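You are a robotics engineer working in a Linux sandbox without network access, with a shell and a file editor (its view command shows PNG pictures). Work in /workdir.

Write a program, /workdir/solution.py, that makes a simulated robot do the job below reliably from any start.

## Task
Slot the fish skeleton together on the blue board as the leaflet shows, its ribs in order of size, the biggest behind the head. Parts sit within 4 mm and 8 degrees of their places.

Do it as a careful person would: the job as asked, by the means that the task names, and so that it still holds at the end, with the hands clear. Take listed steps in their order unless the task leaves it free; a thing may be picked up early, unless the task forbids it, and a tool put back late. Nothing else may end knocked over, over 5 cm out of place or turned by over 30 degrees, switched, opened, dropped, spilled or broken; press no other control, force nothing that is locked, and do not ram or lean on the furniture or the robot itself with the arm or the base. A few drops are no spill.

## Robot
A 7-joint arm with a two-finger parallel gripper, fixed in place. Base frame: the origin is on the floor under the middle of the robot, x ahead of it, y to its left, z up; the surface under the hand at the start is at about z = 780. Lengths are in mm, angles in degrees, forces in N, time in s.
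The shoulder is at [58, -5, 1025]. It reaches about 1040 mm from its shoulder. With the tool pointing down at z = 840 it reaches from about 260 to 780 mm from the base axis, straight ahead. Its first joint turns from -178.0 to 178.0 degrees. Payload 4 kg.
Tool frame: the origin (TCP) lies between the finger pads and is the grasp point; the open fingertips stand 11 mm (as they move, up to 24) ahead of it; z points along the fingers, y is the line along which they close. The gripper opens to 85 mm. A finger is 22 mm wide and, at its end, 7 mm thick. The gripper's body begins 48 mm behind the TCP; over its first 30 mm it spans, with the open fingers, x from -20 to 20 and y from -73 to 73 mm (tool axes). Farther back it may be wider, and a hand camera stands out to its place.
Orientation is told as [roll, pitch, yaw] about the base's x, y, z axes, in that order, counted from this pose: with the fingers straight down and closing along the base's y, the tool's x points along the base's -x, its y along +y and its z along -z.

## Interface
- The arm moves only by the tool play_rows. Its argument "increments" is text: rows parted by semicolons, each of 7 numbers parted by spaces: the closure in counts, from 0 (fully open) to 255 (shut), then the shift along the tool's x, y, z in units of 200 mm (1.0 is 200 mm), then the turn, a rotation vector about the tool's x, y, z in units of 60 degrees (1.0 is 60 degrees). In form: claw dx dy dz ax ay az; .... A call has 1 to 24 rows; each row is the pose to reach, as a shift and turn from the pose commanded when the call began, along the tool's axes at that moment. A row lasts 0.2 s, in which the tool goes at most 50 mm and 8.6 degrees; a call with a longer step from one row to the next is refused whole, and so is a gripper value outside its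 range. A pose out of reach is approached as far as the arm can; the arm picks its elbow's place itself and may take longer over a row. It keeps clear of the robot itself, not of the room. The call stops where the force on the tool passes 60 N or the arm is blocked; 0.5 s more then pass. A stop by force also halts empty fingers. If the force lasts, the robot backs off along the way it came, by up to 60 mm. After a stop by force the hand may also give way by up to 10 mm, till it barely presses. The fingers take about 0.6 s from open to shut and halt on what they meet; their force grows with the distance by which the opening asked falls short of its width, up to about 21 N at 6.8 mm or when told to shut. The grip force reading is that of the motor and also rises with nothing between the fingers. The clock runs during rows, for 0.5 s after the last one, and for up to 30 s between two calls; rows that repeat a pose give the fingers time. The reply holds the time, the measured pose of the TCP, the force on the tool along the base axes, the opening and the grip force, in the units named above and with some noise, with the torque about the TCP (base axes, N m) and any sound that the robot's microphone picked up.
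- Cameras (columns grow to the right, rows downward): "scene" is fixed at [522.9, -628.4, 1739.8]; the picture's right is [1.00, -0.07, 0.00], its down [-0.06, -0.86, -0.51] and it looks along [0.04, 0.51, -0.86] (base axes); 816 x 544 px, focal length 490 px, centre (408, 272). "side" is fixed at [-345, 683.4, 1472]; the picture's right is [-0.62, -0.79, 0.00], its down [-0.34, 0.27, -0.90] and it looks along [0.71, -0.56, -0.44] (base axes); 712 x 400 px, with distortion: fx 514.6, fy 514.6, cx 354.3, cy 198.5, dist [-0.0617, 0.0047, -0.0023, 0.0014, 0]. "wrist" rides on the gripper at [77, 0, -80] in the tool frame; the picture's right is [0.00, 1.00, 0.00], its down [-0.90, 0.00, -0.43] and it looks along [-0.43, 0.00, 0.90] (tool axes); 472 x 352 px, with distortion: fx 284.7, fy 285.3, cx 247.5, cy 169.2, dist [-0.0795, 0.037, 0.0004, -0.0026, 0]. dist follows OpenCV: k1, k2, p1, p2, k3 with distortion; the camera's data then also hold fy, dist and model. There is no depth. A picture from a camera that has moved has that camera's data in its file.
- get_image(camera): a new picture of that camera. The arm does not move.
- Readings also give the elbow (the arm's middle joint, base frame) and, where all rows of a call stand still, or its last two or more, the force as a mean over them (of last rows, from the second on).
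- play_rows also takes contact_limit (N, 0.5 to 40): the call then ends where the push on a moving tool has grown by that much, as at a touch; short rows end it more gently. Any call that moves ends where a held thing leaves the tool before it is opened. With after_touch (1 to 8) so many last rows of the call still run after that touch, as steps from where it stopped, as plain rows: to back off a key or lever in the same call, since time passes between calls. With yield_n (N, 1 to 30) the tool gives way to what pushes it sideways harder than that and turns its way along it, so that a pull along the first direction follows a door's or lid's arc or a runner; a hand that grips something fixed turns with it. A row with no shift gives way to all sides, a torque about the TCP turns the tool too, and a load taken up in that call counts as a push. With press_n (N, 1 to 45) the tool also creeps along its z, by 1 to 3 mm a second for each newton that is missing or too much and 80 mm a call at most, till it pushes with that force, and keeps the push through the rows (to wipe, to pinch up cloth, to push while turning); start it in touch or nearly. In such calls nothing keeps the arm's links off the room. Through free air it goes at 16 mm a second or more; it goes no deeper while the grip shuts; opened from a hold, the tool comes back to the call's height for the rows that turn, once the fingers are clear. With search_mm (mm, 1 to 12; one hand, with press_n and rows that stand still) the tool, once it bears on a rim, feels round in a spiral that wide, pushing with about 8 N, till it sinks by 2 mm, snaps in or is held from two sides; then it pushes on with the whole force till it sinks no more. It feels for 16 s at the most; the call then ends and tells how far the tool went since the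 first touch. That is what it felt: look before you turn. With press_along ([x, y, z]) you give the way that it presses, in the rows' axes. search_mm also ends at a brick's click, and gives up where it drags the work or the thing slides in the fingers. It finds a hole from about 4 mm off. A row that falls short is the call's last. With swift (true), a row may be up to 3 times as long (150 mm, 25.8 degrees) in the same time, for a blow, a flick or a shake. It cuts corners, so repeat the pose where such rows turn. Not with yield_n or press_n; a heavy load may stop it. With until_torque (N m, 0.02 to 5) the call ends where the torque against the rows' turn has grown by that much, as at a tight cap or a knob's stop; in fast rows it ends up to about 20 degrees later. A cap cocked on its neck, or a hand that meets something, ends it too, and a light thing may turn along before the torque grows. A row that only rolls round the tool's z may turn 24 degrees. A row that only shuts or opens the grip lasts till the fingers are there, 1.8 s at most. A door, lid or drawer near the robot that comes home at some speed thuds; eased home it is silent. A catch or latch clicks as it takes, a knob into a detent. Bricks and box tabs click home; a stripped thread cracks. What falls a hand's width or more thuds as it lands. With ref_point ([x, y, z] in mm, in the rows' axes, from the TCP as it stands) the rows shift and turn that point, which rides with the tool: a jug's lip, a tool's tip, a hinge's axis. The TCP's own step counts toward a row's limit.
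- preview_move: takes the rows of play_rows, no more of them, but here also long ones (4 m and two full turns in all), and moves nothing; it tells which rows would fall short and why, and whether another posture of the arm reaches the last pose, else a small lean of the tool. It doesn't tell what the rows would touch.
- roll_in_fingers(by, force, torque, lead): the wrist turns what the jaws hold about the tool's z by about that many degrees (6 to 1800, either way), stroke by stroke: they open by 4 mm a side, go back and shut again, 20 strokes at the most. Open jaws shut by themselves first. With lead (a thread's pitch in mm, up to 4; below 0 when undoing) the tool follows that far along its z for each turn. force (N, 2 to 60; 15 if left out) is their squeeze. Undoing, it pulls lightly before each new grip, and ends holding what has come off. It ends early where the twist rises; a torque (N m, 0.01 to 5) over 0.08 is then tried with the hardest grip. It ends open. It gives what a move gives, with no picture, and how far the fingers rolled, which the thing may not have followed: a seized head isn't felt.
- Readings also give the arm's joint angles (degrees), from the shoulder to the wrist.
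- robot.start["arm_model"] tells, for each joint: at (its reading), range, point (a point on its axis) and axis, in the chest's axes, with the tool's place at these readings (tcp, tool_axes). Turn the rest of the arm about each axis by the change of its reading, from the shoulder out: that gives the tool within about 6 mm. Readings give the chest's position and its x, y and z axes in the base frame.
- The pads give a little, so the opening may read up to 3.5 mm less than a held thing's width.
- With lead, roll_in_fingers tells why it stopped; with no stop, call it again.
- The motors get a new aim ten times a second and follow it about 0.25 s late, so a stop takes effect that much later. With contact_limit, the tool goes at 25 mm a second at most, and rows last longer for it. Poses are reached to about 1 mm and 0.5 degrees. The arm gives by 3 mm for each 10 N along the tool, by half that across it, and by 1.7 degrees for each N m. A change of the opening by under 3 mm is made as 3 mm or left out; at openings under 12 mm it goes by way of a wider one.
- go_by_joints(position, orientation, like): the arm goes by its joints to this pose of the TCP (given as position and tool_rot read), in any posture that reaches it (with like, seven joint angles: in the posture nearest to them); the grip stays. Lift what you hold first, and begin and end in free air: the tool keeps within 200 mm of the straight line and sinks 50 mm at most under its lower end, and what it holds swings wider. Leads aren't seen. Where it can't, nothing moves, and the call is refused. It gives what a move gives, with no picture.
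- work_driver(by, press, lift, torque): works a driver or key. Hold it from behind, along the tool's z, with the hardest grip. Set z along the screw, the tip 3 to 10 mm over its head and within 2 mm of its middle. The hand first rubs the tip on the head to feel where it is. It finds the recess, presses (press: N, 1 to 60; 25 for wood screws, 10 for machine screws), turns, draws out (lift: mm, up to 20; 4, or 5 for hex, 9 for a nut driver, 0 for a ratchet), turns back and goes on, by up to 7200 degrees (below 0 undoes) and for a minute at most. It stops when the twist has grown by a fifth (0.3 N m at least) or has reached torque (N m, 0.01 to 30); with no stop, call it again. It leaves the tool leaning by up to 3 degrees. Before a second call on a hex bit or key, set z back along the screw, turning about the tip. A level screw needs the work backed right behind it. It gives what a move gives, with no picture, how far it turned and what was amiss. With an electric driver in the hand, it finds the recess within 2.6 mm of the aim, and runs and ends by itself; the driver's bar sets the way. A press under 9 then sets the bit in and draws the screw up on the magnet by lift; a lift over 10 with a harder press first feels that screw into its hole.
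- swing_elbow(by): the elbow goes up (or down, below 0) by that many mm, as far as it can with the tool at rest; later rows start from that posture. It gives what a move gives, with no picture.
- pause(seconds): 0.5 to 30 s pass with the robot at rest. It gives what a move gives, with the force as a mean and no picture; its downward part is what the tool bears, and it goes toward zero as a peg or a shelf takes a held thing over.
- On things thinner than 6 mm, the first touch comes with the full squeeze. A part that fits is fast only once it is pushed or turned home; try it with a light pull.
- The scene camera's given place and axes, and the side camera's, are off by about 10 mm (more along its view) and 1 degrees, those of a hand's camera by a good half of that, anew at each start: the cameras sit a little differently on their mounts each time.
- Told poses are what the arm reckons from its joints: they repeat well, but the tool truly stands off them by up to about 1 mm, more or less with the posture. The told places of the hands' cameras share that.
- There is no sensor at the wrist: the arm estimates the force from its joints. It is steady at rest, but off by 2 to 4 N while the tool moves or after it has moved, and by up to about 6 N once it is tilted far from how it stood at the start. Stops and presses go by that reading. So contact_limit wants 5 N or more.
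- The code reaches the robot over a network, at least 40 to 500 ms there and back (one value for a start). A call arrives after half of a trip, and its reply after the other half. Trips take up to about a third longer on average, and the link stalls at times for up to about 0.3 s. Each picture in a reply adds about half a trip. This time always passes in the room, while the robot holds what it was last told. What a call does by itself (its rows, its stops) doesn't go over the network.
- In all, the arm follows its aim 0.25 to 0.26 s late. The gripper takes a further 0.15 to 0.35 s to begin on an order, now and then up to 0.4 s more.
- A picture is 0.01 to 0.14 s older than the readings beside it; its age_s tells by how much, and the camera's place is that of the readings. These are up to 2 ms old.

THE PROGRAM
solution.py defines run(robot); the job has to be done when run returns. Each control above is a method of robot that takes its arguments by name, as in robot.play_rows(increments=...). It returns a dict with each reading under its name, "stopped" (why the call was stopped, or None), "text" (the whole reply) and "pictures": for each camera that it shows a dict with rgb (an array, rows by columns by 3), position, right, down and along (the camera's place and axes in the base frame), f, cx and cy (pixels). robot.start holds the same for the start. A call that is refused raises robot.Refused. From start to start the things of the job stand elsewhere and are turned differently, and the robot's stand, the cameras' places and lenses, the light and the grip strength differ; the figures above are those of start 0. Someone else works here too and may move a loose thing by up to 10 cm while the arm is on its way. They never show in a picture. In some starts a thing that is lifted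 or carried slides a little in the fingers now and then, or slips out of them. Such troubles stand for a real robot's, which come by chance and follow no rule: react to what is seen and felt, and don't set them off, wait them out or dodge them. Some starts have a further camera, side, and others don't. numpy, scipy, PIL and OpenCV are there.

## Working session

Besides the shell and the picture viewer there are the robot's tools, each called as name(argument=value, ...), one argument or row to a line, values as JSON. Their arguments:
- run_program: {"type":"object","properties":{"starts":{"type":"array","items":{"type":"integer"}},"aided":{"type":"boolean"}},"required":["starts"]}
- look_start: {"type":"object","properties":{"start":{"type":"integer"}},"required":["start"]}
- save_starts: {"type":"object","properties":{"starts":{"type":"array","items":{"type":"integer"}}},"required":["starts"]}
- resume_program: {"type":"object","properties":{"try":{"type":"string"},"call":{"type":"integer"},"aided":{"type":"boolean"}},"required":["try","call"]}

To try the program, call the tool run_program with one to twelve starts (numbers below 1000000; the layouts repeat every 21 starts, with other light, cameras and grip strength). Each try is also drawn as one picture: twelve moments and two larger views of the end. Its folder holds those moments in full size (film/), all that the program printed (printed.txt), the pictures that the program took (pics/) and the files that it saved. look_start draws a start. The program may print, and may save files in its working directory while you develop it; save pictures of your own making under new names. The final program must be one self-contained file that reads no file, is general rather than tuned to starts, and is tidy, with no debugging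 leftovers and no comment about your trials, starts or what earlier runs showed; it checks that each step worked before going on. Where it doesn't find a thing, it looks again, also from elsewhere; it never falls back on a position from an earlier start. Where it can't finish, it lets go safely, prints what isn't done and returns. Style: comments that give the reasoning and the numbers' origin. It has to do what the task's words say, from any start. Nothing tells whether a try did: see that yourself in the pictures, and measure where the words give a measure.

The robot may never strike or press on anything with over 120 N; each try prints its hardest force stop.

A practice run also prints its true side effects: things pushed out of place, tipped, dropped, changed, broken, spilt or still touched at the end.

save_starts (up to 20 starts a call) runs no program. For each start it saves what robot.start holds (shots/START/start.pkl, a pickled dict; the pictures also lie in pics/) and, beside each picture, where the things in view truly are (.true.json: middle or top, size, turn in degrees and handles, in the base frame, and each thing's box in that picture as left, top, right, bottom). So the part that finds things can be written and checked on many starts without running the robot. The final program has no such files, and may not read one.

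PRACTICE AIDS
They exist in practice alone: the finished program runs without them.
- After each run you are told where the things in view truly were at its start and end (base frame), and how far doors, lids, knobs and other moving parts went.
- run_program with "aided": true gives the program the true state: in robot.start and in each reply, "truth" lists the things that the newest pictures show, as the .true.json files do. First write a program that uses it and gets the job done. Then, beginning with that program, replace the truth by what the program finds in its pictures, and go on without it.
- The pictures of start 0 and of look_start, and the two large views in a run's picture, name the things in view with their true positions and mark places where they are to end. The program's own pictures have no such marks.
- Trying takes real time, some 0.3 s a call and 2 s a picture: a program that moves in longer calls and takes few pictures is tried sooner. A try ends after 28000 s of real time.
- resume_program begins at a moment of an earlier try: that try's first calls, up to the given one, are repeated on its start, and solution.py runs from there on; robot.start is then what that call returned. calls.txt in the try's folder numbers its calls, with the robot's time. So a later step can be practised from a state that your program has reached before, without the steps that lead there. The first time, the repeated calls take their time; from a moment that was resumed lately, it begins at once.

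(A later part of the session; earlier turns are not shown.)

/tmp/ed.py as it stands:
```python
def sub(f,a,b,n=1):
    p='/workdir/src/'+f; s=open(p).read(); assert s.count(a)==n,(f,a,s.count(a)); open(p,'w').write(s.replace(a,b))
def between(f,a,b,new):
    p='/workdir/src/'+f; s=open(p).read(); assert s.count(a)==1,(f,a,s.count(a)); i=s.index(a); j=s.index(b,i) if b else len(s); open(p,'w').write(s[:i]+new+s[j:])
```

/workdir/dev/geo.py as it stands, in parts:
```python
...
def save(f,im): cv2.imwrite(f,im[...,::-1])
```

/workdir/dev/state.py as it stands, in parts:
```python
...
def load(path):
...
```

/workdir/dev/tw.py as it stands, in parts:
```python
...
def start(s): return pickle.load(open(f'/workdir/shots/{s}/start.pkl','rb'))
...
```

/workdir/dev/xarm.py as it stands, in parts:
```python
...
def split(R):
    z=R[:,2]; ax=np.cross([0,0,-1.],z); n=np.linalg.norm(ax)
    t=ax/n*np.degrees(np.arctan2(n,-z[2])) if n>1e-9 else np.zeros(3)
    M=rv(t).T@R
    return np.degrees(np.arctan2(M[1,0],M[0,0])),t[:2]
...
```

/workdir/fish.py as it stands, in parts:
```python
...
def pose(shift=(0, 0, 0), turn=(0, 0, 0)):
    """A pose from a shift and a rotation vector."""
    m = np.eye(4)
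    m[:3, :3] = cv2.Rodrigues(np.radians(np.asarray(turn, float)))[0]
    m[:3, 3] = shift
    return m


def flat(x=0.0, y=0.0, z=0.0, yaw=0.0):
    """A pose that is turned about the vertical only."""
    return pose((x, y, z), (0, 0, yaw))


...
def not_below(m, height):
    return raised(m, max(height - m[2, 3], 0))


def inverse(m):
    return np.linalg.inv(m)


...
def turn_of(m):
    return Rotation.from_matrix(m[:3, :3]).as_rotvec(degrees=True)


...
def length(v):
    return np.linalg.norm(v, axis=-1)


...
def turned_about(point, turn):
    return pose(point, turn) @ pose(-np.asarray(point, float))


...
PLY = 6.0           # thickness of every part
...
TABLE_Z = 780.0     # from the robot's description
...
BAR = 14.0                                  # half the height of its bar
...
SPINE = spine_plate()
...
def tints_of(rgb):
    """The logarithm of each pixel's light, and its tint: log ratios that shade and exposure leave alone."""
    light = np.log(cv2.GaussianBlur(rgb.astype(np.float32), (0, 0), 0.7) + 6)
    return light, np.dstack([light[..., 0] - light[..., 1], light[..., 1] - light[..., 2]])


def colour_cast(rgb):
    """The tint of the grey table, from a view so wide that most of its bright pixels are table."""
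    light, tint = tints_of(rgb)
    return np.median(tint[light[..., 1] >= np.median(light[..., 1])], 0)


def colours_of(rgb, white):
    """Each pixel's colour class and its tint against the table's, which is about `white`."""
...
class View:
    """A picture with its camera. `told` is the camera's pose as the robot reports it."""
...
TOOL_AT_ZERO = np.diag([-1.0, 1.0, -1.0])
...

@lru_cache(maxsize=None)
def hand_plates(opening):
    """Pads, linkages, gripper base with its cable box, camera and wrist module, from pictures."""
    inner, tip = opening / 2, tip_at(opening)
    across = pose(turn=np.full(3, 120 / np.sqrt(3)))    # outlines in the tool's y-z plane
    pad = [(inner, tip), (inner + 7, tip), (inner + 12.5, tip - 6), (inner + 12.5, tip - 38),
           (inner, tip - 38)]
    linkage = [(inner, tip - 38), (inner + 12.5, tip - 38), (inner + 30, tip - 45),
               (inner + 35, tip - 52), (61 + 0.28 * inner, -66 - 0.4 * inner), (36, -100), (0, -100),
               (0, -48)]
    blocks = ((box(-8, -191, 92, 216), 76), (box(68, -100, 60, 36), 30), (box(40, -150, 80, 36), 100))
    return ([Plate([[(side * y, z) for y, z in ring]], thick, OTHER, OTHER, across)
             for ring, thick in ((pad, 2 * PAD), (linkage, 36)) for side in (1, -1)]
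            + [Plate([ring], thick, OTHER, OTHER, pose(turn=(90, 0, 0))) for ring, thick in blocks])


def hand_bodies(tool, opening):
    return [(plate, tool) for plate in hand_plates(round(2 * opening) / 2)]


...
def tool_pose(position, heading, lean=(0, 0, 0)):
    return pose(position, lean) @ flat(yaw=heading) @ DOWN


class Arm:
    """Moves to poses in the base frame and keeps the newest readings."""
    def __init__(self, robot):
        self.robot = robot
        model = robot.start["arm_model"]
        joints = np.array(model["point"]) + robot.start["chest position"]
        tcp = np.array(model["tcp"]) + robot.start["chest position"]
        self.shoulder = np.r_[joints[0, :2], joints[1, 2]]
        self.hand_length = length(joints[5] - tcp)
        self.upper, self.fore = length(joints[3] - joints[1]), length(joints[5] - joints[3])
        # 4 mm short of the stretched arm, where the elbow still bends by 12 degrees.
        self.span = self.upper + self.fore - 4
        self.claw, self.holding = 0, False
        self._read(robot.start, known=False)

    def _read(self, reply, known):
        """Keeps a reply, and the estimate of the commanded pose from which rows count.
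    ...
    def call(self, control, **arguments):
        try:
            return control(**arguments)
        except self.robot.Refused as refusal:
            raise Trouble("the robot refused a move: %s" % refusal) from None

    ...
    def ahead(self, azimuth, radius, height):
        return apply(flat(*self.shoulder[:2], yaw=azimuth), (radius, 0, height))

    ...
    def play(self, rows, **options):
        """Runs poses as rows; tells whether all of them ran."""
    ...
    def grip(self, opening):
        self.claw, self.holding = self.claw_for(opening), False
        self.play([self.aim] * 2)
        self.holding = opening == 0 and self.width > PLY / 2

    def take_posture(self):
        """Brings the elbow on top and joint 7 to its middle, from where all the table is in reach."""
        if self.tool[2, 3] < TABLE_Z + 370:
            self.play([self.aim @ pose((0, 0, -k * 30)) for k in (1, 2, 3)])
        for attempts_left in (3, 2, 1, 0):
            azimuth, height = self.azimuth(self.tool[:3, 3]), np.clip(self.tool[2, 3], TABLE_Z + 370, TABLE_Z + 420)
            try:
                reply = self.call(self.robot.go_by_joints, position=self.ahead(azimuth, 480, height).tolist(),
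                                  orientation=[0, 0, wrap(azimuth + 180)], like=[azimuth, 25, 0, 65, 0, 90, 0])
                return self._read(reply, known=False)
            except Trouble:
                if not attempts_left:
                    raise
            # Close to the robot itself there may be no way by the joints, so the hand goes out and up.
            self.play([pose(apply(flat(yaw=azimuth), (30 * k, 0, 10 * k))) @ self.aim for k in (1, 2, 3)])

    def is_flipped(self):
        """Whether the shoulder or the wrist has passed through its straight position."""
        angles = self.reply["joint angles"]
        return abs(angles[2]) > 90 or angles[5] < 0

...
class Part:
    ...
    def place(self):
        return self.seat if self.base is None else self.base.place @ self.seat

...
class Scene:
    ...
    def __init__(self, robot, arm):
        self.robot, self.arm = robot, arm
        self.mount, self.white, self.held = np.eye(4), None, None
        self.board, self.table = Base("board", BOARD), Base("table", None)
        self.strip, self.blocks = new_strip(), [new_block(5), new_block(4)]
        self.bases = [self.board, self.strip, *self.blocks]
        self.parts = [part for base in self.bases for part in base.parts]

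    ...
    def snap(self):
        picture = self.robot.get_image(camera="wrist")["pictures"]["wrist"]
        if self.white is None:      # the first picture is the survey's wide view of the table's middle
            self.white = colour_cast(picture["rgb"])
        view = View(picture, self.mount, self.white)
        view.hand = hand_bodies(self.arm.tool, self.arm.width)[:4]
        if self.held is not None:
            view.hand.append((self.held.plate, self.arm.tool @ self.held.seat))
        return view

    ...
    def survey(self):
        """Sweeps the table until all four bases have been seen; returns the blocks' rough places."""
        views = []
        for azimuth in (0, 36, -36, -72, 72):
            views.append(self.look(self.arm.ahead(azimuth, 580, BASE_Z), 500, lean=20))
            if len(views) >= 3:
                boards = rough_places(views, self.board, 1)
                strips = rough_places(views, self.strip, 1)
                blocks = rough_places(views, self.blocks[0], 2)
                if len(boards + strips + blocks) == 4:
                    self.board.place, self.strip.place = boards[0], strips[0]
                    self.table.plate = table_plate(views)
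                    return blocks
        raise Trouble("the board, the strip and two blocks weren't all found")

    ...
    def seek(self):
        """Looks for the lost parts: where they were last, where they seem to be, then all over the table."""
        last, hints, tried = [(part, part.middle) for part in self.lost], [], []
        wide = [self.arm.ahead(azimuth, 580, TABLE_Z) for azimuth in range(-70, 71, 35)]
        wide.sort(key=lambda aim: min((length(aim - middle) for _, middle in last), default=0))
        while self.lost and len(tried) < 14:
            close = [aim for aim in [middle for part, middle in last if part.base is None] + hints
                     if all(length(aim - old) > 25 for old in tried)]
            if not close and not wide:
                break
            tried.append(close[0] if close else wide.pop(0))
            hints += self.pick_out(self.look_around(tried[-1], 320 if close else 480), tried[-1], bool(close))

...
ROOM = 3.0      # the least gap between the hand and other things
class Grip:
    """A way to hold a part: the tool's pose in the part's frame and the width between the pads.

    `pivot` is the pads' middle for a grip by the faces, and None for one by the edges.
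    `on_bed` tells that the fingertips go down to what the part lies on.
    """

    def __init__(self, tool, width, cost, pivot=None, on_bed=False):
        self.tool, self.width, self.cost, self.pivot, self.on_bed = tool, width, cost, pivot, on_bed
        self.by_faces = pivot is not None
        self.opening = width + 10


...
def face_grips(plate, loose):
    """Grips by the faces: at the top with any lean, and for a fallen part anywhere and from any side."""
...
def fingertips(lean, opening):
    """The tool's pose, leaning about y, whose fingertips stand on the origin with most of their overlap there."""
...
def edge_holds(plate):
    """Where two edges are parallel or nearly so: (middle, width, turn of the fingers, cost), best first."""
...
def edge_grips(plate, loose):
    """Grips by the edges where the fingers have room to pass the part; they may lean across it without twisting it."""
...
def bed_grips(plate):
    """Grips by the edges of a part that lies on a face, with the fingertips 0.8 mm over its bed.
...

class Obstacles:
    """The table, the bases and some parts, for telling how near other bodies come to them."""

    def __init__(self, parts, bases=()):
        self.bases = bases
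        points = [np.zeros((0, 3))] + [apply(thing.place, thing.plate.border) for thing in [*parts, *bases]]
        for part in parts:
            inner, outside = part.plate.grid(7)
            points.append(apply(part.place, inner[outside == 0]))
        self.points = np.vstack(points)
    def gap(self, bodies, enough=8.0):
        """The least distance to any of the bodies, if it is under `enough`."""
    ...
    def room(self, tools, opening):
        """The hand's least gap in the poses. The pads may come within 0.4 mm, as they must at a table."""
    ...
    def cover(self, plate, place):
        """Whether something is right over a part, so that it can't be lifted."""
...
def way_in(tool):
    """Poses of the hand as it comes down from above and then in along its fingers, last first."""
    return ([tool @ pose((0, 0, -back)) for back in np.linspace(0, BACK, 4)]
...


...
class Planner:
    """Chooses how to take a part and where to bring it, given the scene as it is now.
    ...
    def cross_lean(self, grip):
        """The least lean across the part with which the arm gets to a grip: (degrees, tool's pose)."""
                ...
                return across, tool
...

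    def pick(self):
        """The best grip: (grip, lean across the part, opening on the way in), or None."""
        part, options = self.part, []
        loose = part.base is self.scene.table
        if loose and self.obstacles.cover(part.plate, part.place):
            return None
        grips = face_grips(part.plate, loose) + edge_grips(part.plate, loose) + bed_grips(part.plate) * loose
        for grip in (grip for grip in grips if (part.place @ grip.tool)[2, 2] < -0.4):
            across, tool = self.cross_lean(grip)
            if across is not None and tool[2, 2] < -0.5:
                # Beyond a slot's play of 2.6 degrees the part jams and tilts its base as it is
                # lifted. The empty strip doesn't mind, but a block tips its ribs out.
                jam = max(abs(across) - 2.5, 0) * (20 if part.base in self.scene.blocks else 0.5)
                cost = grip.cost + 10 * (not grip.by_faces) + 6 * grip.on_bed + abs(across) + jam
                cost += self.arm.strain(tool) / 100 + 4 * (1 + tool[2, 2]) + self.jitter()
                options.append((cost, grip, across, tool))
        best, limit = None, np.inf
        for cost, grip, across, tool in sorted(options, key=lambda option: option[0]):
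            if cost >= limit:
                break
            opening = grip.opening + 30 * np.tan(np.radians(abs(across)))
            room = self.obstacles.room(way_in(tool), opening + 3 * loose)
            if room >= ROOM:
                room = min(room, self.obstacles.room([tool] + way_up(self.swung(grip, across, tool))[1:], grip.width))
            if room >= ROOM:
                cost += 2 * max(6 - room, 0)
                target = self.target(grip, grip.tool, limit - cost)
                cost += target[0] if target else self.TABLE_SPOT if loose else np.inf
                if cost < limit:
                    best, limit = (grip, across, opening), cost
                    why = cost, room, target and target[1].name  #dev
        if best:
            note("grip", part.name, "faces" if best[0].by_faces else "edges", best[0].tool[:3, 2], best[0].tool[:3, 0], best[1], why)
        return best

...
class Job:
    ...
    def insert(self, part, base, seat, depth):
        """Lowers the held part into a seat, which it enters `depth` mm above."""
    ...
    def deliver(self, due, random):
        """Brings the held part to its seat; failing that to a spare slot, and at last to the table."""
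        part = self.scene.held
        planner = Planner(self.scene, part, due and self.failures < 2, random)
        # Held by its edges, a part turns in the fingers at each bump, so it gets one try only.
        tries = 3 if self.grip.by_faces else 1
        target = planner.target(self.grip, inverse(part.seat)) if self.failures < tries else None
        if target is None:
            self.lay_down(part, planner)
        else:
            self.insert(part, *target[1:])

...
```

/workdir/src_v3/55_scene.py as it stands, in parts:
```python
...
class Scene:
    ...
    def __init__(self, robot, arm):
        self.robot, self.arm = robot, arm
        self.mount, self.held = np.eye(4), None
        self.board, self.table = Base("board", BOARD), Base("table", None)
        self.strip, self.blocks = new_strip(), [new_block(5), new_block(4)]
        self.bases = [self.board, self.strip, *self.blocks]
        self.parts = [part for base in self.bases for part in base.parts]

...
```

```bash
cd /workdir && cat dev/joints.py && grep -vE "follow |seen |not found|force on the tool changed" runs/029_start241/notes.txt | cut -c1-170 | awk '/PART rib 1/{c++} c>=1' | head -30; echo ......; grep -vE "follow |seen |not found|force on the tool changed" runs/029_start238/notes.txt | cut -c1-190 | awk '/PART backbone/{c++} c>=1' | head -30
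```

```text
import pickle,sys
log=pickle.load(open('/workdir/runs/%s/log.pkl'%sys.argv[1],'rb'))
for n,k,kw,o in log[int(sys.argv[2]):int(sys.argv[3])]:
    if 'position' in o and k!='get_image': print(n,k,[round(v) for v in o['position']],[round(v) for v in o['tool_rot']],[round(v) for v in o['joint angles']],'elbow',[round(v) for v in o['elbow']],'OOR' if 'out of reach' in o['text'] else '',(o['stopped'] or '')[:30])
[183 396s] PART rib 1
[183 396s] grip rib 1 faces [ 0. -0. -1.] [1. 0. 0.] 0.00 (6.00, 8.00, board)
[189 409s] gripped 6.10 6.00 (-2.50, 0.60, 1.50)
   [190] TRUTH HELD fish rib 140 [-4.8  -0.03 90.18] at [ 604. -100.  856.] yaw -130.0 tilt 1
[194 418s] TROUBLE the hand met something on its way down
[202 427s] entered 0.00 93.02 (-4.40, -0.40, 2.40) True
   [203] TRUTH MOVED fish backbone [ 416. -476.  879.] -135.0 -> [ 416. -477.  879.] -136.0 tilt 2
   [203] TEXT ['mean force: [-2.3, -0.94, 6.97]', 'the tool went since the first touch: [-0.8, 0.1, -0.3]']
[203 444s] searched 92.62 (-3.40, -0.60, 5.80)
[204 446s] pressed 92.52 (-3.70, 0.20, 9.90)
   [205] TRUTH MOVED fish backbone [ 416. -477.  879.] -136.0 -> [ 416. -476.  879.] -135.0 tilt 0
[205 449s] TROUBLE the rib 1 didn't go home
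   [207] TRUTH LEFT fish rib 140 at [ 514. -232.  794.] yaw -129.0 tilt 95 [777.0, 812.0]
   [207] TEXT ['heard: thud', 'stopped in row 24: the held thing left the tool; the commanded pose is now the measured one']
[207 456s] TROUBLE it slipped out of the fingers
   [219] TEXT ['out of reach, approached as far as the arm can: row 1']
[228 499s] still there rib 1 0.07
[228 499s] FOUND rib 1 [ 512.2  -230.29  796.6 ] [ 513.24 -232.79  793.64] [-0.9   0.42 -0.08] [-0.2  -0.23  0.95] 0.98 (0.95, 0.98, 0.15, 0.55, 0.43)
[228 499s] grip rib 1 edges [ 0.   -0.74 -0.67] [ 0.   -0.67  0.74] 0 (32.21, 3.51, board)
   [230] TEXT ['out of reach, approached as far as the arm can: row 1']
[234 523s] bed True True 0.11
[236 526s] gripped 58.10 58.00 (-3.00, -1.90, -1.60)
   [237] TRUTH HELD fish rib 140 [ 9.    1.6  18.41] at [ 514. -232.  819.] yaw -130.0 tilt 95
   [241] TRUTH IN HAND fish rib 140 [ 9.    1.6  18.41] -> [10.86  0.62 19.85] yaw -129.0 tilt 95
[242 538s] TROUBLE the robot refused a move: it found no way there; nothing moved
[243 540s] lay down [ 696.58 -278.42  802.65] [ 0.47  0.47 -0.74]
   [245] TEXT ['out of reach, approached as far as the arm can: row 3 (row 3: joint 4 at its end (1 is at the shoulder); short by 34.0 mm and 0.0 degrees)']
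   [246] TEXT ['out of reach, approached as far as the arm can: row 1 (row 1: joint 4 at its end (1 is at the shoulder); short by 30.0 mm and 0.0 degrees)']
   [247] TEXT ['out of reach, approached as far as the arm can: row 1 (row 1: joint 4 at its end (1 is at the shoulder); short by 30.0 mm and 0.0 degrees)']
[247 547s] TROUBLE the robot refused a move: it found no way there; nothing moved
......
[144 293s] PART backbone
[146 297s] grip backbone faces [ 0.  0. -1.] [-1.  0.  0.] 8.00 (14.48, 8.00, board)
   TRUTH leaflet [996.  97. 913.] -97.0
   [152] TRUTH MOVED fish backbone [819.  59. 838.] -90.0 -> [818.  59. 839.] -90.0 tilt 8
   [152] TRUTH MOVED grooved strip [819.  55. 789.] -90.0 -> [825.  55. 791.] -90.0 tilt 4
[152 313s] gripped 6.10 6.00 (0.00, 1.00, 3.00)
   [153] TRUTH HELD fish backbone [-8.76 -0.03  5.81] at [813.  59. 863.] yaw -90.0 tilt 8
   [153] TRUTH MOVED grooved strip [825.  55. 791.] -90.0 -> [822.  55. 789.] -90.0 tilt 0
   [154] INJECTED ['backbone', 'travel', 0.4]
   [154] TRUTH LEFT fish backbone at [736.  19. 794.] yaw -90.0 tilt 78 [780.0, 807.0]
   [154] TEXT ['heard: thud']
[154 318s] TROUBLE it slipped out of the fingers
[173 355s] still there backbone 0.18
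[173 355s] FOUND backbone [734.84  29.36 797.35] [735.38  20.14 793.02] [-0.98 -0.    0.19] [ 0.19 -0.    0.98] 0.85 (0.85, 0.61, 0.85, 0.35, 0.43, 0.26)
[173 355s] no drag 0
[173 355s] PART rib 1
[173 355s] PART rib 2
[173 355s] PART rib 3
[173 355s] PART rib 4
[173 355s] PART rib 5
[173 355s] PART rib 6
[173 355s] PART rib 7
[173 355s] PART rib 8
[173 355s] PART rib 9
[176 370s] PART prop
[176 370s] PART prop
[176 370s] PART seaweed
[176 370s] PART seaweed
[176 370s] PART backbone
[176 370s] no drag 0
```

```bash
cd /workdir && python3 - <<'EOF'
from PIL import Image
a=Image.open('runs/029_start241/film.png'); b=Image.open('runs/029_start238/film.png')
o=Image.new('RGB',(1280,1000)); o.paste(a.crop((0,0,1280,600)),(0,0)); o.paste(b.crop((0,600,1280,1000)),(0,600)); o.save('/tmp/two.png')
EOF
```

```text
(no output)
```

View /tmp/two.png

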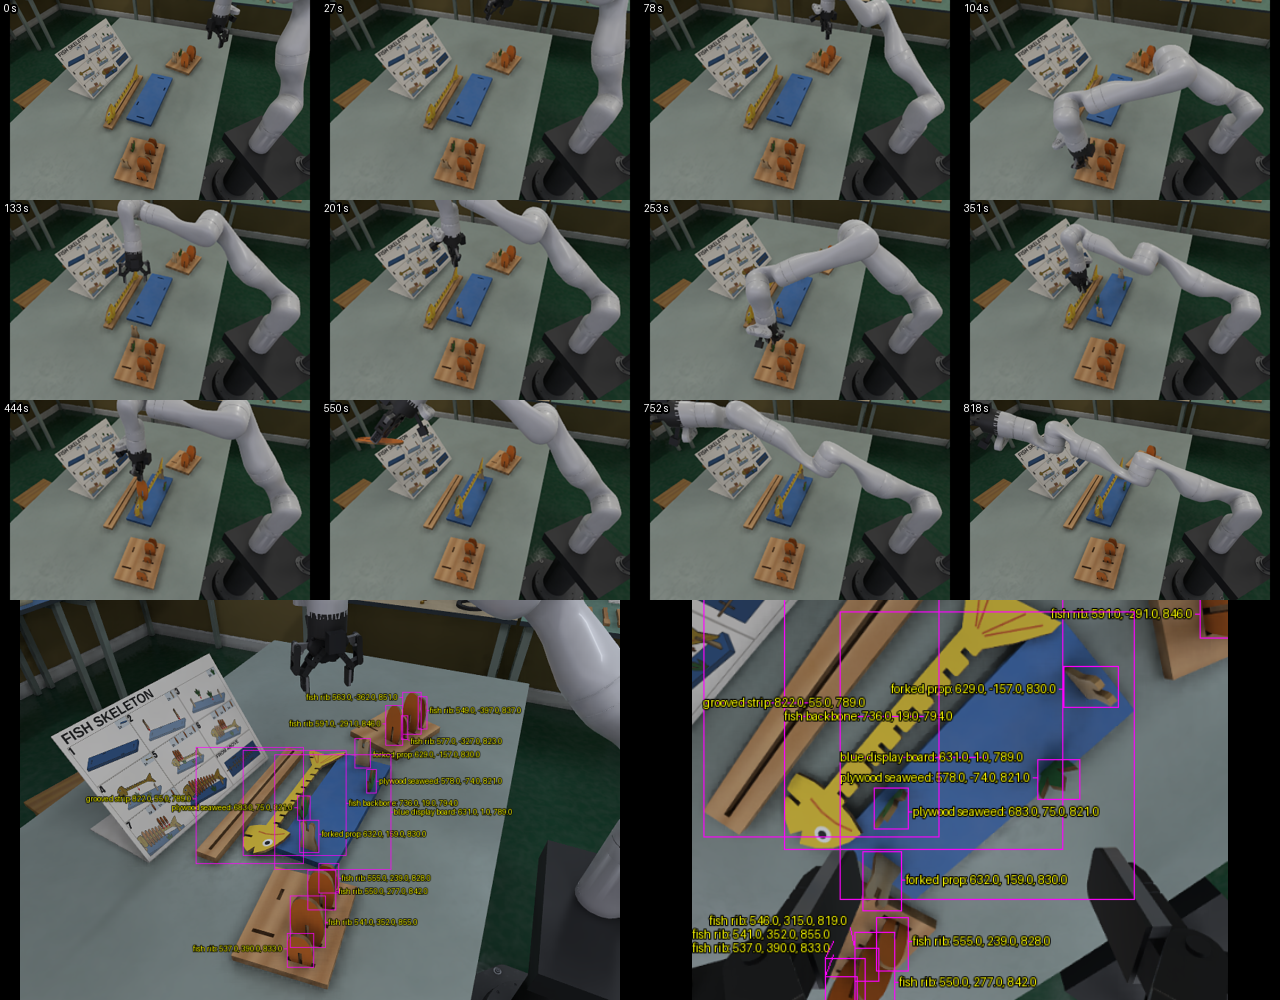

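```bash
cd /workdir && python3 dev/joints.py 029_start241 226 250; python3 - <<'EOF'
import glob,json,pickle,numpy as np,collections
rows=[]
for d in sorted(glob.glob('shots/*'),key=lambda p:int(p.split('/')[1])):
    s=int(d.split('/')[1]); T=[]
    for f in glob.glob(d+'/pics/*.true.json'):
        j=json.load(open(f)); T+= j if isinstance(j,list) else j.get('things',[])
    b=[t for t in T if 'board' in t['name']]; r=[t for t in T if 'rib' in t['name'] or 'prop' in t['name'] or 'weed' in t['name']]
    c=lambda t:np.array(t.get('centre') or t.get('middle'))
    az=[np.degrees(np.arctan2(c(t)[1],c(t)[0]-58)) for t in r]; rad=[np.hypot(c(t)[1],c(t)[0]-58) for t in r]
    rows.append((s%21,s,b[0].get('yaw') if b else None,round(min(az)),round(max(az)),round(min(rad)),round(max(rad))))
by=collections.defaultdict(list)
for r in rows: by[r[0]].append(r)
for k in sorted(by): print(k,[ (r[1],r[2]) for r in by[k]][:6],'az',min(r[3] for r in by[k]),max(r[4] for r in by[k]),'r',min(r[5] for r in by[k]),max(r[6] for r in by[k]))
EOF
```

```text
227 play_rows [567, -109, 978] [0, -18, -61] [-17, 27, -20, 90, 29, 60, 105] elbow [237, -59, 1402]  
229 play_rows [478, -231, 979] [25, -44, -41] [-98, 26, -66, 131, 22, -6, 170] elbow [26, -179, 1404]  
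230 swing_elbow [478, -231, 979] [24, -45, -41] [-76, 15, -34, 132, 72, -20, 116] elbow [80, -107, 1431] OOR 
231 play_rows [478, -231, 979] [24, -44, -41] [-76, 15, -35, 131, 75, -19, 113] elbow [79, -107, 1431]  
232 play_rows [477, -231, 835] [24, -44, -41] [-54, 40, -10, 140, 35, -44, 163] elbow [211, -221, 1350]  
233 play_rows [506, -236, 814] [24, -44, -41] [-48, 44, -6, 135, 33, -46, 161] elbow [249, -219, 1330]  
234 play_rows [507, -234, 810] [24, -44, -41] [-45, 44, -2, 136, 34, -48, 159] elbow [264, -211, 1326]  stopped in row 9: the force on
235 play_rows [505, -236, 812] [25, -44, -41] [-46, 44, -3, 136, 35, -48, 158] elbow [259, -214, 1328]  
236 play_rows [505, -236, 812] [25, -44, -41] [-46, 44, -3, 136, 35, -48, 158] elbow [259, -214, 1328]  
237 play_rows [504, -236, 837] [25, -44, -41] [-47, 39, -4, 136, 37, -44, 155] elbow [238, -197, 1351]  
238 play_rows [505, -236, 1133] [25, -44, -41] [-59, 0, -15, 110, 131, -37, 45] elbow [56, -5, 1446]  
239 play_rows [438, -227, 1192] [25, -44, -41] [-64, -9, -8, 108, 134, -53, 43] elbow [25, 58, 1440]  
240 play_rows [513, -274, 1222] [25, -44, -41] [-60, 2, -12, 92, 142, -51, 31] elbow [63, -16, 1445]  
241 play_rows [592, -321, 1251] [25, -44, -41] [-52, 15, -12, 72, 152, -54, 20] elbow [120, -87, 1432]  
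242 play_rows [669, -366, 1282] [25, -44, -41] [-45, 29, -7, 44, 157, -65, 11] elbow [201, -147, 1393]  
243 play_rows [669, -367, 1283] [25, -44, -41] [-45, 29, -7, 44, 157, -65, 11] elbow [202, -148, 1392]  
244 play_rows [669, -367, 1282] [25, -44, -41] [-45, 29, -7, 44, 157, -65, 11] elbow [202, -148, 1392]  
245 play_rows [719, -397, 1300] [25, -44, -42] [-41, 49, -1, 2, 157, -85, 1] elbow [296, -210, 1303] OOR 
246 play_rows [719, -398, 1301] [25, -44, -42] [-41, 49, 0, 2, 156, -85, 1] elbow [296, -210, 1302] OOR 
247 play_rows [721, -399, 1302] [25, -45, -42] [-40, 49, 1, 2, 155, -84, 1] elbow [297, -210, 1302] OOR 
248 play_rows [722, -399, 1300] [25, -45, -42] [-40, 45, 1, 11, 154, -79, 4] elbow [284, -198, 1322]  
249 play_rows [722, -399, 1301] [26, -45, -42] [-40, 45, 1, 11, 154, -79, 4] elbow [284, -198, 1321]  
0 [(0, -90.0), (21, -90.0), (42, None), (210, None), (231, -90.0), (252, -90.0)] az -47 36 r 453 740
1 [(1, None), (22, -90.0), (43, -90.0), (211, -90.0), (232, -90.0), (253, -90.0)] az -49 39 r 466 719
2 [(2, -90.0), (23, None), (212, -90.0), (233, None), (254, None), (275, -90.0)] az -39 38 r 566 714
3 [(3, -90.0), (213, None), (234, None), (255, -90.0), (276, -90.0)] az -40 33 r 548 739
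4 [(4, -90.0), (214, -90.0), (235, None), (256, -90.0), (277, -90.0)] az -38 39 r 566 746
5 [(5, -90.0), (215, -90.0), (236, -90.0), (257, -90.0), (278, -90.0)] az -54 26 r 581 739
6 [(6, -90.0), (216, -90.0), (237, -90.0), (258, None), (279, None)] az -48 33 r 518 700
7 [(7, None), (217, -90.0), (238, -90.0), (259, -90.0)] az -39 39 r 551 706
8 [(8, None), (218, -90.0), (239, -90.0), (260, None)] az -57 25 r 541 760
9 [(9, -90.0), (219, -90.0), (240, -90.0), (261, -90.0)] az -39 40 r 465 769
10 [(10, -135.0), (31, None), (52, -135.0), (220, -135.0), (241, -135.0), (262, -135.0)] az -93 -7 r 512 744
11 [(11, None), (200, -90.0), (221, None), (242, -90.0), (263, -90.0)] az -35 42 r 613 770
12 [(12, -90.0), (201, None), (222, -90.0), (243, None), (264, -90.0)] az -46 33 r 526 744
13 [(13, -90.0), (202, -90.0), (223, None), (244, -90.0), (265, -90.0)] az -44 38 r 580 743
14 [(14, -90.0), (203, -90.0), (224, None), (245, None), (266, -90.0)] az -39 36 r 586 730
15 [(15, None), (204, -90.0), (225, -90.0), (246, -90.0), (267, -90.0)] az -44 38 r 470 774
16 [(16, -90.0), (205, -90.0), (226, -90.0), (247, -90.0), (268, -90.0)] az -48 30 r 601 718
17 [(17, -90.0), (206, -90.0), (227, None), (248, -90.0), (269, -90.0)] az -46 31 r 549 740
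18 [(18, -90.0), (207, None), (228, -90.0), (249, None), (270, -90.0)] az -49 31 r 504 748
19 [(19, -90.0), (208, -90.0), (229, -90.0), (250, None), (271, -90.0)] az -33 47 r 519 775
20 [(20, -90.0), (209, -90.0), (230, -90.0), (251, -90.0), (272, -90.0)] az -50 29 r 477 748
```

```bash
cd /workdir && ls runs/029_start238/*.pkl && cat dev/state.py dev/t3.py && cp runs/029_start238/state_173.pkl states/spine238.pkl && cat > dev/t8.py <<'EOF'
import sys; sys.path.insert(0,'/workdir')
import fish,state,time,collections
from fish import *
np.set_printoptions(precision=2,suppress=True,linewidth=200)
sc,k=state.load('/workdir/states/spine238.pkl'); part=sc.parts[k]
P=Planner(sc,part,True); print('cover',P.obstacles.cover(part.plate,part.place),part.place)
for name,grips in (('face',face_grips(part.plate,True)),('bed',bed_grips(part.plate))):
    c=collections.Counter(); best=[]
    for g in grips:
        if (part.place@g.tool)[2,2]>=-0.4: c['up']+=1; continue
        a,tool=P.cross_lean(g)
        if a is None: c['strain']+=1; continue
        r=P.obstacles.room(way_in(tool),g.opening+3); c['room ok' if r>=ROOM else 'room']+=1
        if name=='bed': print(tool[:3,3],tool[:3,2],tool[:3,0],'room %.1f'%r,[round(P.obstacles.gap([b]),1) for b in hand_bodies(tool,g.opening+3)])
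    print(name,c)
EOF
PYTHONPATH=dev python3 dev/t8.py
```

```text
runs/029_start238/log.pkl
runs/029_start238/state_129.pkl
runs/029_start238/state_153.pkl
runs/029_start238/state_173.pkl
runs/029_start238/state_176.pkl
runs/029_start238/state_178.pkl
runs/029_start238/state_180.pkl
runs/029_start238/state_44.pkl
runs/029_start238/state_68.pkl
runs/029_start238/state_89.pkl
"""Saving and restoring what the Scene believes."""
import pickle,sys
import numpy as np
def dump(scene,path,extra=None):
    B=scene.bases+[scene.table]
    import fish
    plates=[fish.PROP,fish.WEED,fish.SPINE,*fish.RIBS]
    pickle.dump(dict(bases=[b.place for b in scene.bases],table=scene.table.plate.outline,mount=scene.mount,start={k:v for k,v in scene.robot.start.items() if k!='pictures'},reply={k:v for k,v in scene.arm.reply.items() if k!='pictures'},
        parts=[(p.name,plates.index(p.plate),None if p.base is None else B.index(p.base),p.seat) for p in scene.parts],held=scene.parts.index(scene.held) if scene.held else None,extra=extra),open(path,'wb'))
def load(path):
    import fish
    d=pickle.load(open(path,'rb'))
    class R: start=d['start']
    arm=fish.Arm(R); arm._read(d['reply'],False); sc=fish.Scene(R,arm); B=sc.bases+[sc.table]
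    plates=[fish.PROP,fish.WEED,fish.SPINE,*fish.RIBS]
    for b,m in zip(sc.bases,d['bases']): b.place=m; b.parts=[]
    sc.table.plate=fish.Plate([d['table']],2,fish.TABLE,fish.TABLE,fish.flat(z=779)); sc.mount=d['mount']
    sc.parts=[fish.Part(n,plates[k],None if b is None else B[b],seat) for n,k,b,seat in d['parts']]
    sc.held=None if d['held'] is None else sc.parts[d['held']]
    return sc,d['extra']
import sys; sys.path.insert(0,'/workdir')
import fish,state,time
from fish import *
np.set_printoptions(precision=2,suppress=True,linewidth=200)
fish.note=lambda *a: print('  ',*[np.round(x,2) if isinstance(x,(float,np.ndarray)) else x for x in a])
for f in sys.argv[1:]:
    sc,k=state.load('/workdir/states/%s.pkl'%f); part=sc.parts[k]; pl=Planner(sc,part,True)
    print(f,part.name,part.middle,part.place[:3,2],part.place[:3,1])
    for step in range(3):
        t=time.time(); p=pl.pick()
        if p is None: print('   drag',pl.drag() is not None,'%.1fs'%(time.time()-t)); break
        g=p[0]; part.put(None,inverse(g.tool)); sc.held=part; tg=pl.target(g,g.tool)
        if tg: print('   ->',tg[1].name,'%.1fs'%(time.time()-t)); break
        tool=pl.free_spot(g,g.tool); sc.held=None; part.put(sc.table,sc.lying(part.plate,tool@part.seat)); print('   laid',part.middle,part.place[:3,2],'%.1fs'%(time.time()-t)); pl=Planner(sc,part,True)
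    if part.plate is SPINE: t=time.time(); print(pl.free_spot(g,g.tool)[:3,3],time.time()-t)Traceback (most recent call last):
  File "/workdir/dev/t8.py", line 2, in <module>
    import fish,state,time,collections
  File "/workdir/fish.py", line 5, in <module>
    import cv2
ModuleNotFoundError: No module named 'cv2'
```

```bash
cd /workdir && python3 dev/t8.py
```

```text
cover False [[  0.     0.19  -0.98 787.39]
 [ -1.    -0.    -0.    16.21]
 [ -0.     0.98   0.19 783.04]
 [  0.     0.     0.     1.  ]]
face Counter({'up': 158})
bed Counter({'strain': 42, 'up': 42})
```

```bash
cd /workdir && cp fish.py /tmp/fish_before.py && cat > /tmp/e4.py <<'EOF'
import sys; sys.path.insert(0,'/workdir/dev')
from ed import *
# --- posture by short hops
between('40_arm.py','    def take_posture(self):','    def is_flipped','''    def tool_at(self, angles):
        """The tool's pose at some joint angles, by the robot's model of its arm."""
        moved = np.eye(4)
        for point, axis, turn in zip(self.joints, self.model["axis"], angles - np.array(self.model["at"])):
            moved = moved @ turned_about(point, turn * np.array(axis))
        return moved @ self.first_tool

    def go_by_joints(self, tool, like):
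        orientation = Rotation.from_matrix(tool[:3, :3] @ TOOL_AT_ZERO).as_euler("xyz", degrees=True)
        self._read(self.call(self.robot.go_by_joints, position=tool[:3, 3].tolist(),
                             orientation=orientation.tolist(), like=like.tolist()), known=False)

    def take_posture(self):
        """Brings the elbow on top and joint 7 to its middle, from where all the table is in reach."""
        if self.tool[2, 3] < TABLE_Z + 370:
            self.play([self.aim @ pose((0, 0, -k * 30)) for k in (1, 2, 3)])
        azimuth, height = self.azimuth(self.tool[:3, 3]), np.clip(self.tool[2, 3], TABLE_Z + 370, TABLE_Z + 420)
        like = np.array([azimuth, 25, 0, 50, 0, 105, 0])
        try:
            self.go_by_joints(tool_pose(self.ahead(azimuth, 480, height), azimuth), like)
        except Trouble:
            # In one move the tool may stray too far from the straight line, but not in short ones.
            for angles in np.linspace(self.reply["joint angles"], like, 6)[1:]:
                self.go_by_joints(not_below(self.tool_at(angles), height), angles)

''')
sub('40_arm.py','''        self.robot = robot
        model = robot.start["arm_model"]
        joints = np.array(model["point"]) + robot.start["chest position"]
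        tcp = np.array(model["tcp"]) + robot.start["chest position"]
''','''        self.robot, self.model = robot, robot.start["arm_model"]
        self.joints = joints = np.array(self.model["point"]) + robot.start["chest position"]
        tcp = np.array(self.model["tcp"]) + robot.start["chest position"]
''')
sub('40_arm.py','''        self._read(robot.start, known=False)
''','''        self._read(robot.start, known=False)
        self.first_tool = self.tool
''')
# --- white from the start's picture, wider survey, search about the board
sub('55_scene.py','''        picture = self.robot.get_image(camera="wrist")["pictures"]["wrist"]
        if self.white is None:      # the first picture is the survey's wide view of the table's middle
            self.white = colour_cast(picture["rgb"])
        view = View(picture, self.mount, self.white)
''','''        view = View(self.robot.get_image(camera="wrist")["pictures"]["wrist"], self.mount, self.white)
''')
sub('55_scene.py','self.mount, self.white, self.held = np.eye(4), None, None','''self.mount, self.held = np.eye(4), None
        self.white = colour_cast(robot.start["pictures"]["wrist"]["rgb"])   # the hand starts high over the table''')
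sub('55_scene.py','for azimuth in (0, 36, -36, -72, 72):','for azimuth in (0, 36, -36, -72, 72, 108, -108):')
sub('55_scene.py','''        wide = [self.arm.ahead(azimuth, 580, TABLE_Z) for azimuth in range(-70, 71, 35)]
''','''        ahead = self.arm.azimuth(self.board.place[:3, 3])
        wide = [self.arm.ahead(ahead + aside, 580, TABLE_Z) for aside in range(-70, 71, 35)]
''')
# --- grips askew on the backbone's bar
sub('58_plan.py','''    `on_bed` tells that the fingertips go down to what the part lies on.
    """

    def __init__(self, tool, width, cost, pivot=None, on_bed=False):
        self.tool, self.width, self.cost, self.pivot, self.on_bed = tool, width, cost, pivot, on_bed
        self.by_faces = pivot is not None
        self.opening = width + 10
''','''    `on_bed` tells that the fingertips go down to what the part lies on, `askew` that the pads
    don't meet it squarely.
    """

    def __init__(self, tool, width, cost, pivot=None, on_bed=False, askew=False):
        self.tool, self.width, self.cost, self.pivot, self.on_bed = tool, width, cost, pivot, on_bed
        self.by_faces = pivot is not None
        self.opening = width + 10
        # Tries at a slot: held by its edges, a part turns at each bump; held askew, it sits unsurely.
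        self.tries = 3 if self.by_faces else 0 if askew else 1
''')
sub('58_plan.py','''class Obstacles:
''','''@lru_cache(maxsize=None)
def bar_grips():
    """Grips that lean across the backbone's bar, for where that lies hollow and out of a square grip's reach."""
    grips = []
    for (point, width, _, cost), side, flip in product(edge_holds(SPINE), (1, -1), (0, 180)):
        for across, overlap in product((6, -6, 12, -12, 18, -18, 24, -24, 32, -32), (6, 3.5)):
            # The fingertips pass the top of the farther edge by the overlap.
            slope = np.radians(abs(across))
            beyond = BAR * np.sin(slope) - PLY / 2 * np.cos(slope) + overlap
            tool = pose(point, (across - 90 * side, 0, 0)) @ flat(z=-beyond) @ fingertips(0, width) @ flat(yaw=flip)
            grips.append(Grip(tool, width, cost + 12 + abs(across) / 2 - overlap, askew=True))
    return grips


class Obstacles:
''')
sub('58_plan.py','''        grips = face_grips(part.plate, loose) + edge_grips(part.plate, loose) + bed_grips(part.plate) * loose
''','''        grips = face_grips(part.plate, loose) + edge_grips(part.plate, loose)
        if loose:
            grips += bed_grips(part.plate) + (bar_grips() if part.plate is SPINE else [])
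''')
sub('58_plan.py','target = self.target(grip, grip.tool, limit - cost)','target = self.target(grip, grip.tool, limit - cost) if grip.tries else None')
sub('60_job.py','''        # Held by its edges, a part turns in the fingers at each bump, so it gets one try only.
        tries = 3 if self.grip.by_faces else 1
        target = planner.target(self.grip, inverse(part.seat)) if self.failures < tries else None
''','''        target = planner.target(self.grip, inverse(part.seat)) if self.failures < self.grip.tries else None
''')
EOF
python3 /tmp/e4.py && ./build.sh && python3 - <<'EOF'
p='/workdir/dev/state.py'; s=open(p).read()
s=s.replace("class R: start=d['start']","class R: start=dict(d['start'],pictures={'wrist':{'rgb':np.full((8,8,3),120,np.uint8)}})")
open(p,'w').write(s)
EOF
python3 dev/t3.py spine238 && cat > dev/t9.py <<'EOF'
import sys,pickle,glob,types; sys.path.insert(0,'/workdir')
from fish import *
np.set_printoptions(precision=2,suppress=True,linewidth=200)
log=pickle.load(open('runs/029_start241/log.pkl','rb'))
arm=Arm(types.SimpleNamespace(start=log[0][3])); E=[]
for n,k,kw,o in log[1:250:5]:
    if 'joint angles' in o:
        arm._read(o,False); e=inverse(arm.tool)@arm.tool_at(np.array(o['joint angles'])); E.append((length(e[:3,3]),length(turn_of(e))))
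print('model error',np.max(E,0))
for q in (log[239][3]['joint angles'],[42,23,-108,88,32,116,-74]):
    az=arm.azimuth(arm.tool_at(np.array(q,float))[:3,3])
    for a in np.linspace(q,[az,25,0,50,0,105,0],6): t=arm.tool_at(a); print(a,t[:3,3].round(),t[:3,2])
worst=0
for d in glob.glob('shots/*/start.pkl'):
    rgb=pickle.load(open(d,'rb'))['pictures']['wrist']['rgb']; w=colour_cast(rgb); c,t=colours_of(rgb,w)
    worst=max(worst,length((tints_of(rgb)[1]-t)[0,0]-w))
print('cast error',worst)
EOF
python3 dev/t9.py
```

```text
spine238 backbone [735.38  20.14 793.24] [-0.98 -0.    0.19] [ 0.19 -0.    0.98]
   grip backbone edges [ 0.   -0.99 -0.1 ] [-1. -0.  0.] 0 (np.float64(79.91876885240475), np.float64(6.889543012111886), None)
   laid [450. 100. 783.] [0.97 0.26 0.  ] 2.9s
   grip backbone edges [-0.42 -0.91  0.  ] [ 0.91 -0.42 -0.  ] 0 (np.float64(54.335166360403264), np.float64(3.3999999999999546), 'board')
   -> board 0.9s
[450.16  95.53 806.47] 1.502962589263916
model error [1.15 0.21]
[-63.5  -9.1  -8.  107.5 134.  -53.3  43.1] [ 438. -227. 1192.] [ 0.75 -0.1  -0.65]
[-57.01  -2.28  -6.4   96.   107.2  -21.64  34.48] [ 515. -378. 1371.] [ 0.86 -0.49 -0.17]
[-50.52   4.54  -4.8   84.5   80.4   10.02  25.86] [ 475. -505. 1445.] [ 0.57 -0.82 -0.01]
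[-44.03  11.36  -3.2   73.    53.6   41.68  17.24] [ 431. -544. 1368.] [ 0.24 -0.91 -0.32]
[-37.54  18.18  -1.6   61.5   26.8   73.34   8.62] [ 446. -446. 1235.] [ 0.1  -0.6  -0.79]
[-31.05  25.     0.    50.     0.   105.     0.  ] [ 473. -247. 1178.] [ 0. -0. -1.]
[  42.   23. -108.   88.   32.  116.  -74.] [  25.  247. 1173.] [ 0.34 -0.03 -0.94]
[ 53.23  23.4  -86.4   80.4   25.6  113.8  -59.2 ] [   7.  280. 1160.] [ 0.23 -0.17 -0.96]
[ 64.47  23.8  -64.8   72.8   19.2  111.6  -44.4 ] [  -7.  323. 1150.] [ 0.12 -0.24 -0.96]
[ 75.7  24.2 -43.2  65.2  12.8 109.4 -29.6] [ -14.  372. 1146.] [ 0.04 -0.23 -0.97]
[ 86.93  24.6  -21.6   57.6    6.4  107.2  -14.8 ] [ -14.  425. 1154.] [-0.   -0.14 -0.99]
[ 98.17  25.     0.    50.     0.   105.     0.  ] [ -10.  476. 1178.] [ 0.  0. -1.]
cast error 0.0042031705
```

```bash
cd /workdir && ls && cat dev/inject.json && cat dev/loader.py && cat dev/mkinj.py && cat build.sh && ls runs | tail -5
```

```text
build.sh
dev
fish.py
fish_v1.py
mont.py
pics
runs
shots
solution.py
solution_v2b.py
solution_v3.py
src
src_v1
src_v2a
src_v2b
src_v2c
src_v3
start0
states
tab.py
tmp.png
{"241": [["prop", "travel", 0.6]], "207": [["seaweed", "travel", 0.55]], "259": [["prop", "travel", 0.15]], "249": [["rib 7", "travel", 0.7]], "268": [["seaweed", "travel", 0.9]], "233": [["rib 5", "travel", 0.95]], "256": [["rib 9", "down", 0.3]], "238": [["backbone", "travel", 0.4]]}import sys; sys.path.insert(0,'/workdir/dev')
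from wrap import run
import json,random,sys
random.seed(int(sys.argv[1])); n=int(sys.argv[2]); plan={}
names=['prop','prop','seaweed','seaweed','backbone']+['rib %d'%k for k in range(1,10)]
for s in sys.argv[3:]:
    plan[s]=[[p,'travel' if random.random()<0.75 else 'down',round(random.random(),2)] for p in random.sample(names,n)]
json.dump(plan,open('/workdir/dev/inject.json','w')); print(plan)
#!/bin/bash
cd /workdir; cat src/*.py > fish.py
029_start241
029_start249
029_start256
029_start259
029_start268
```

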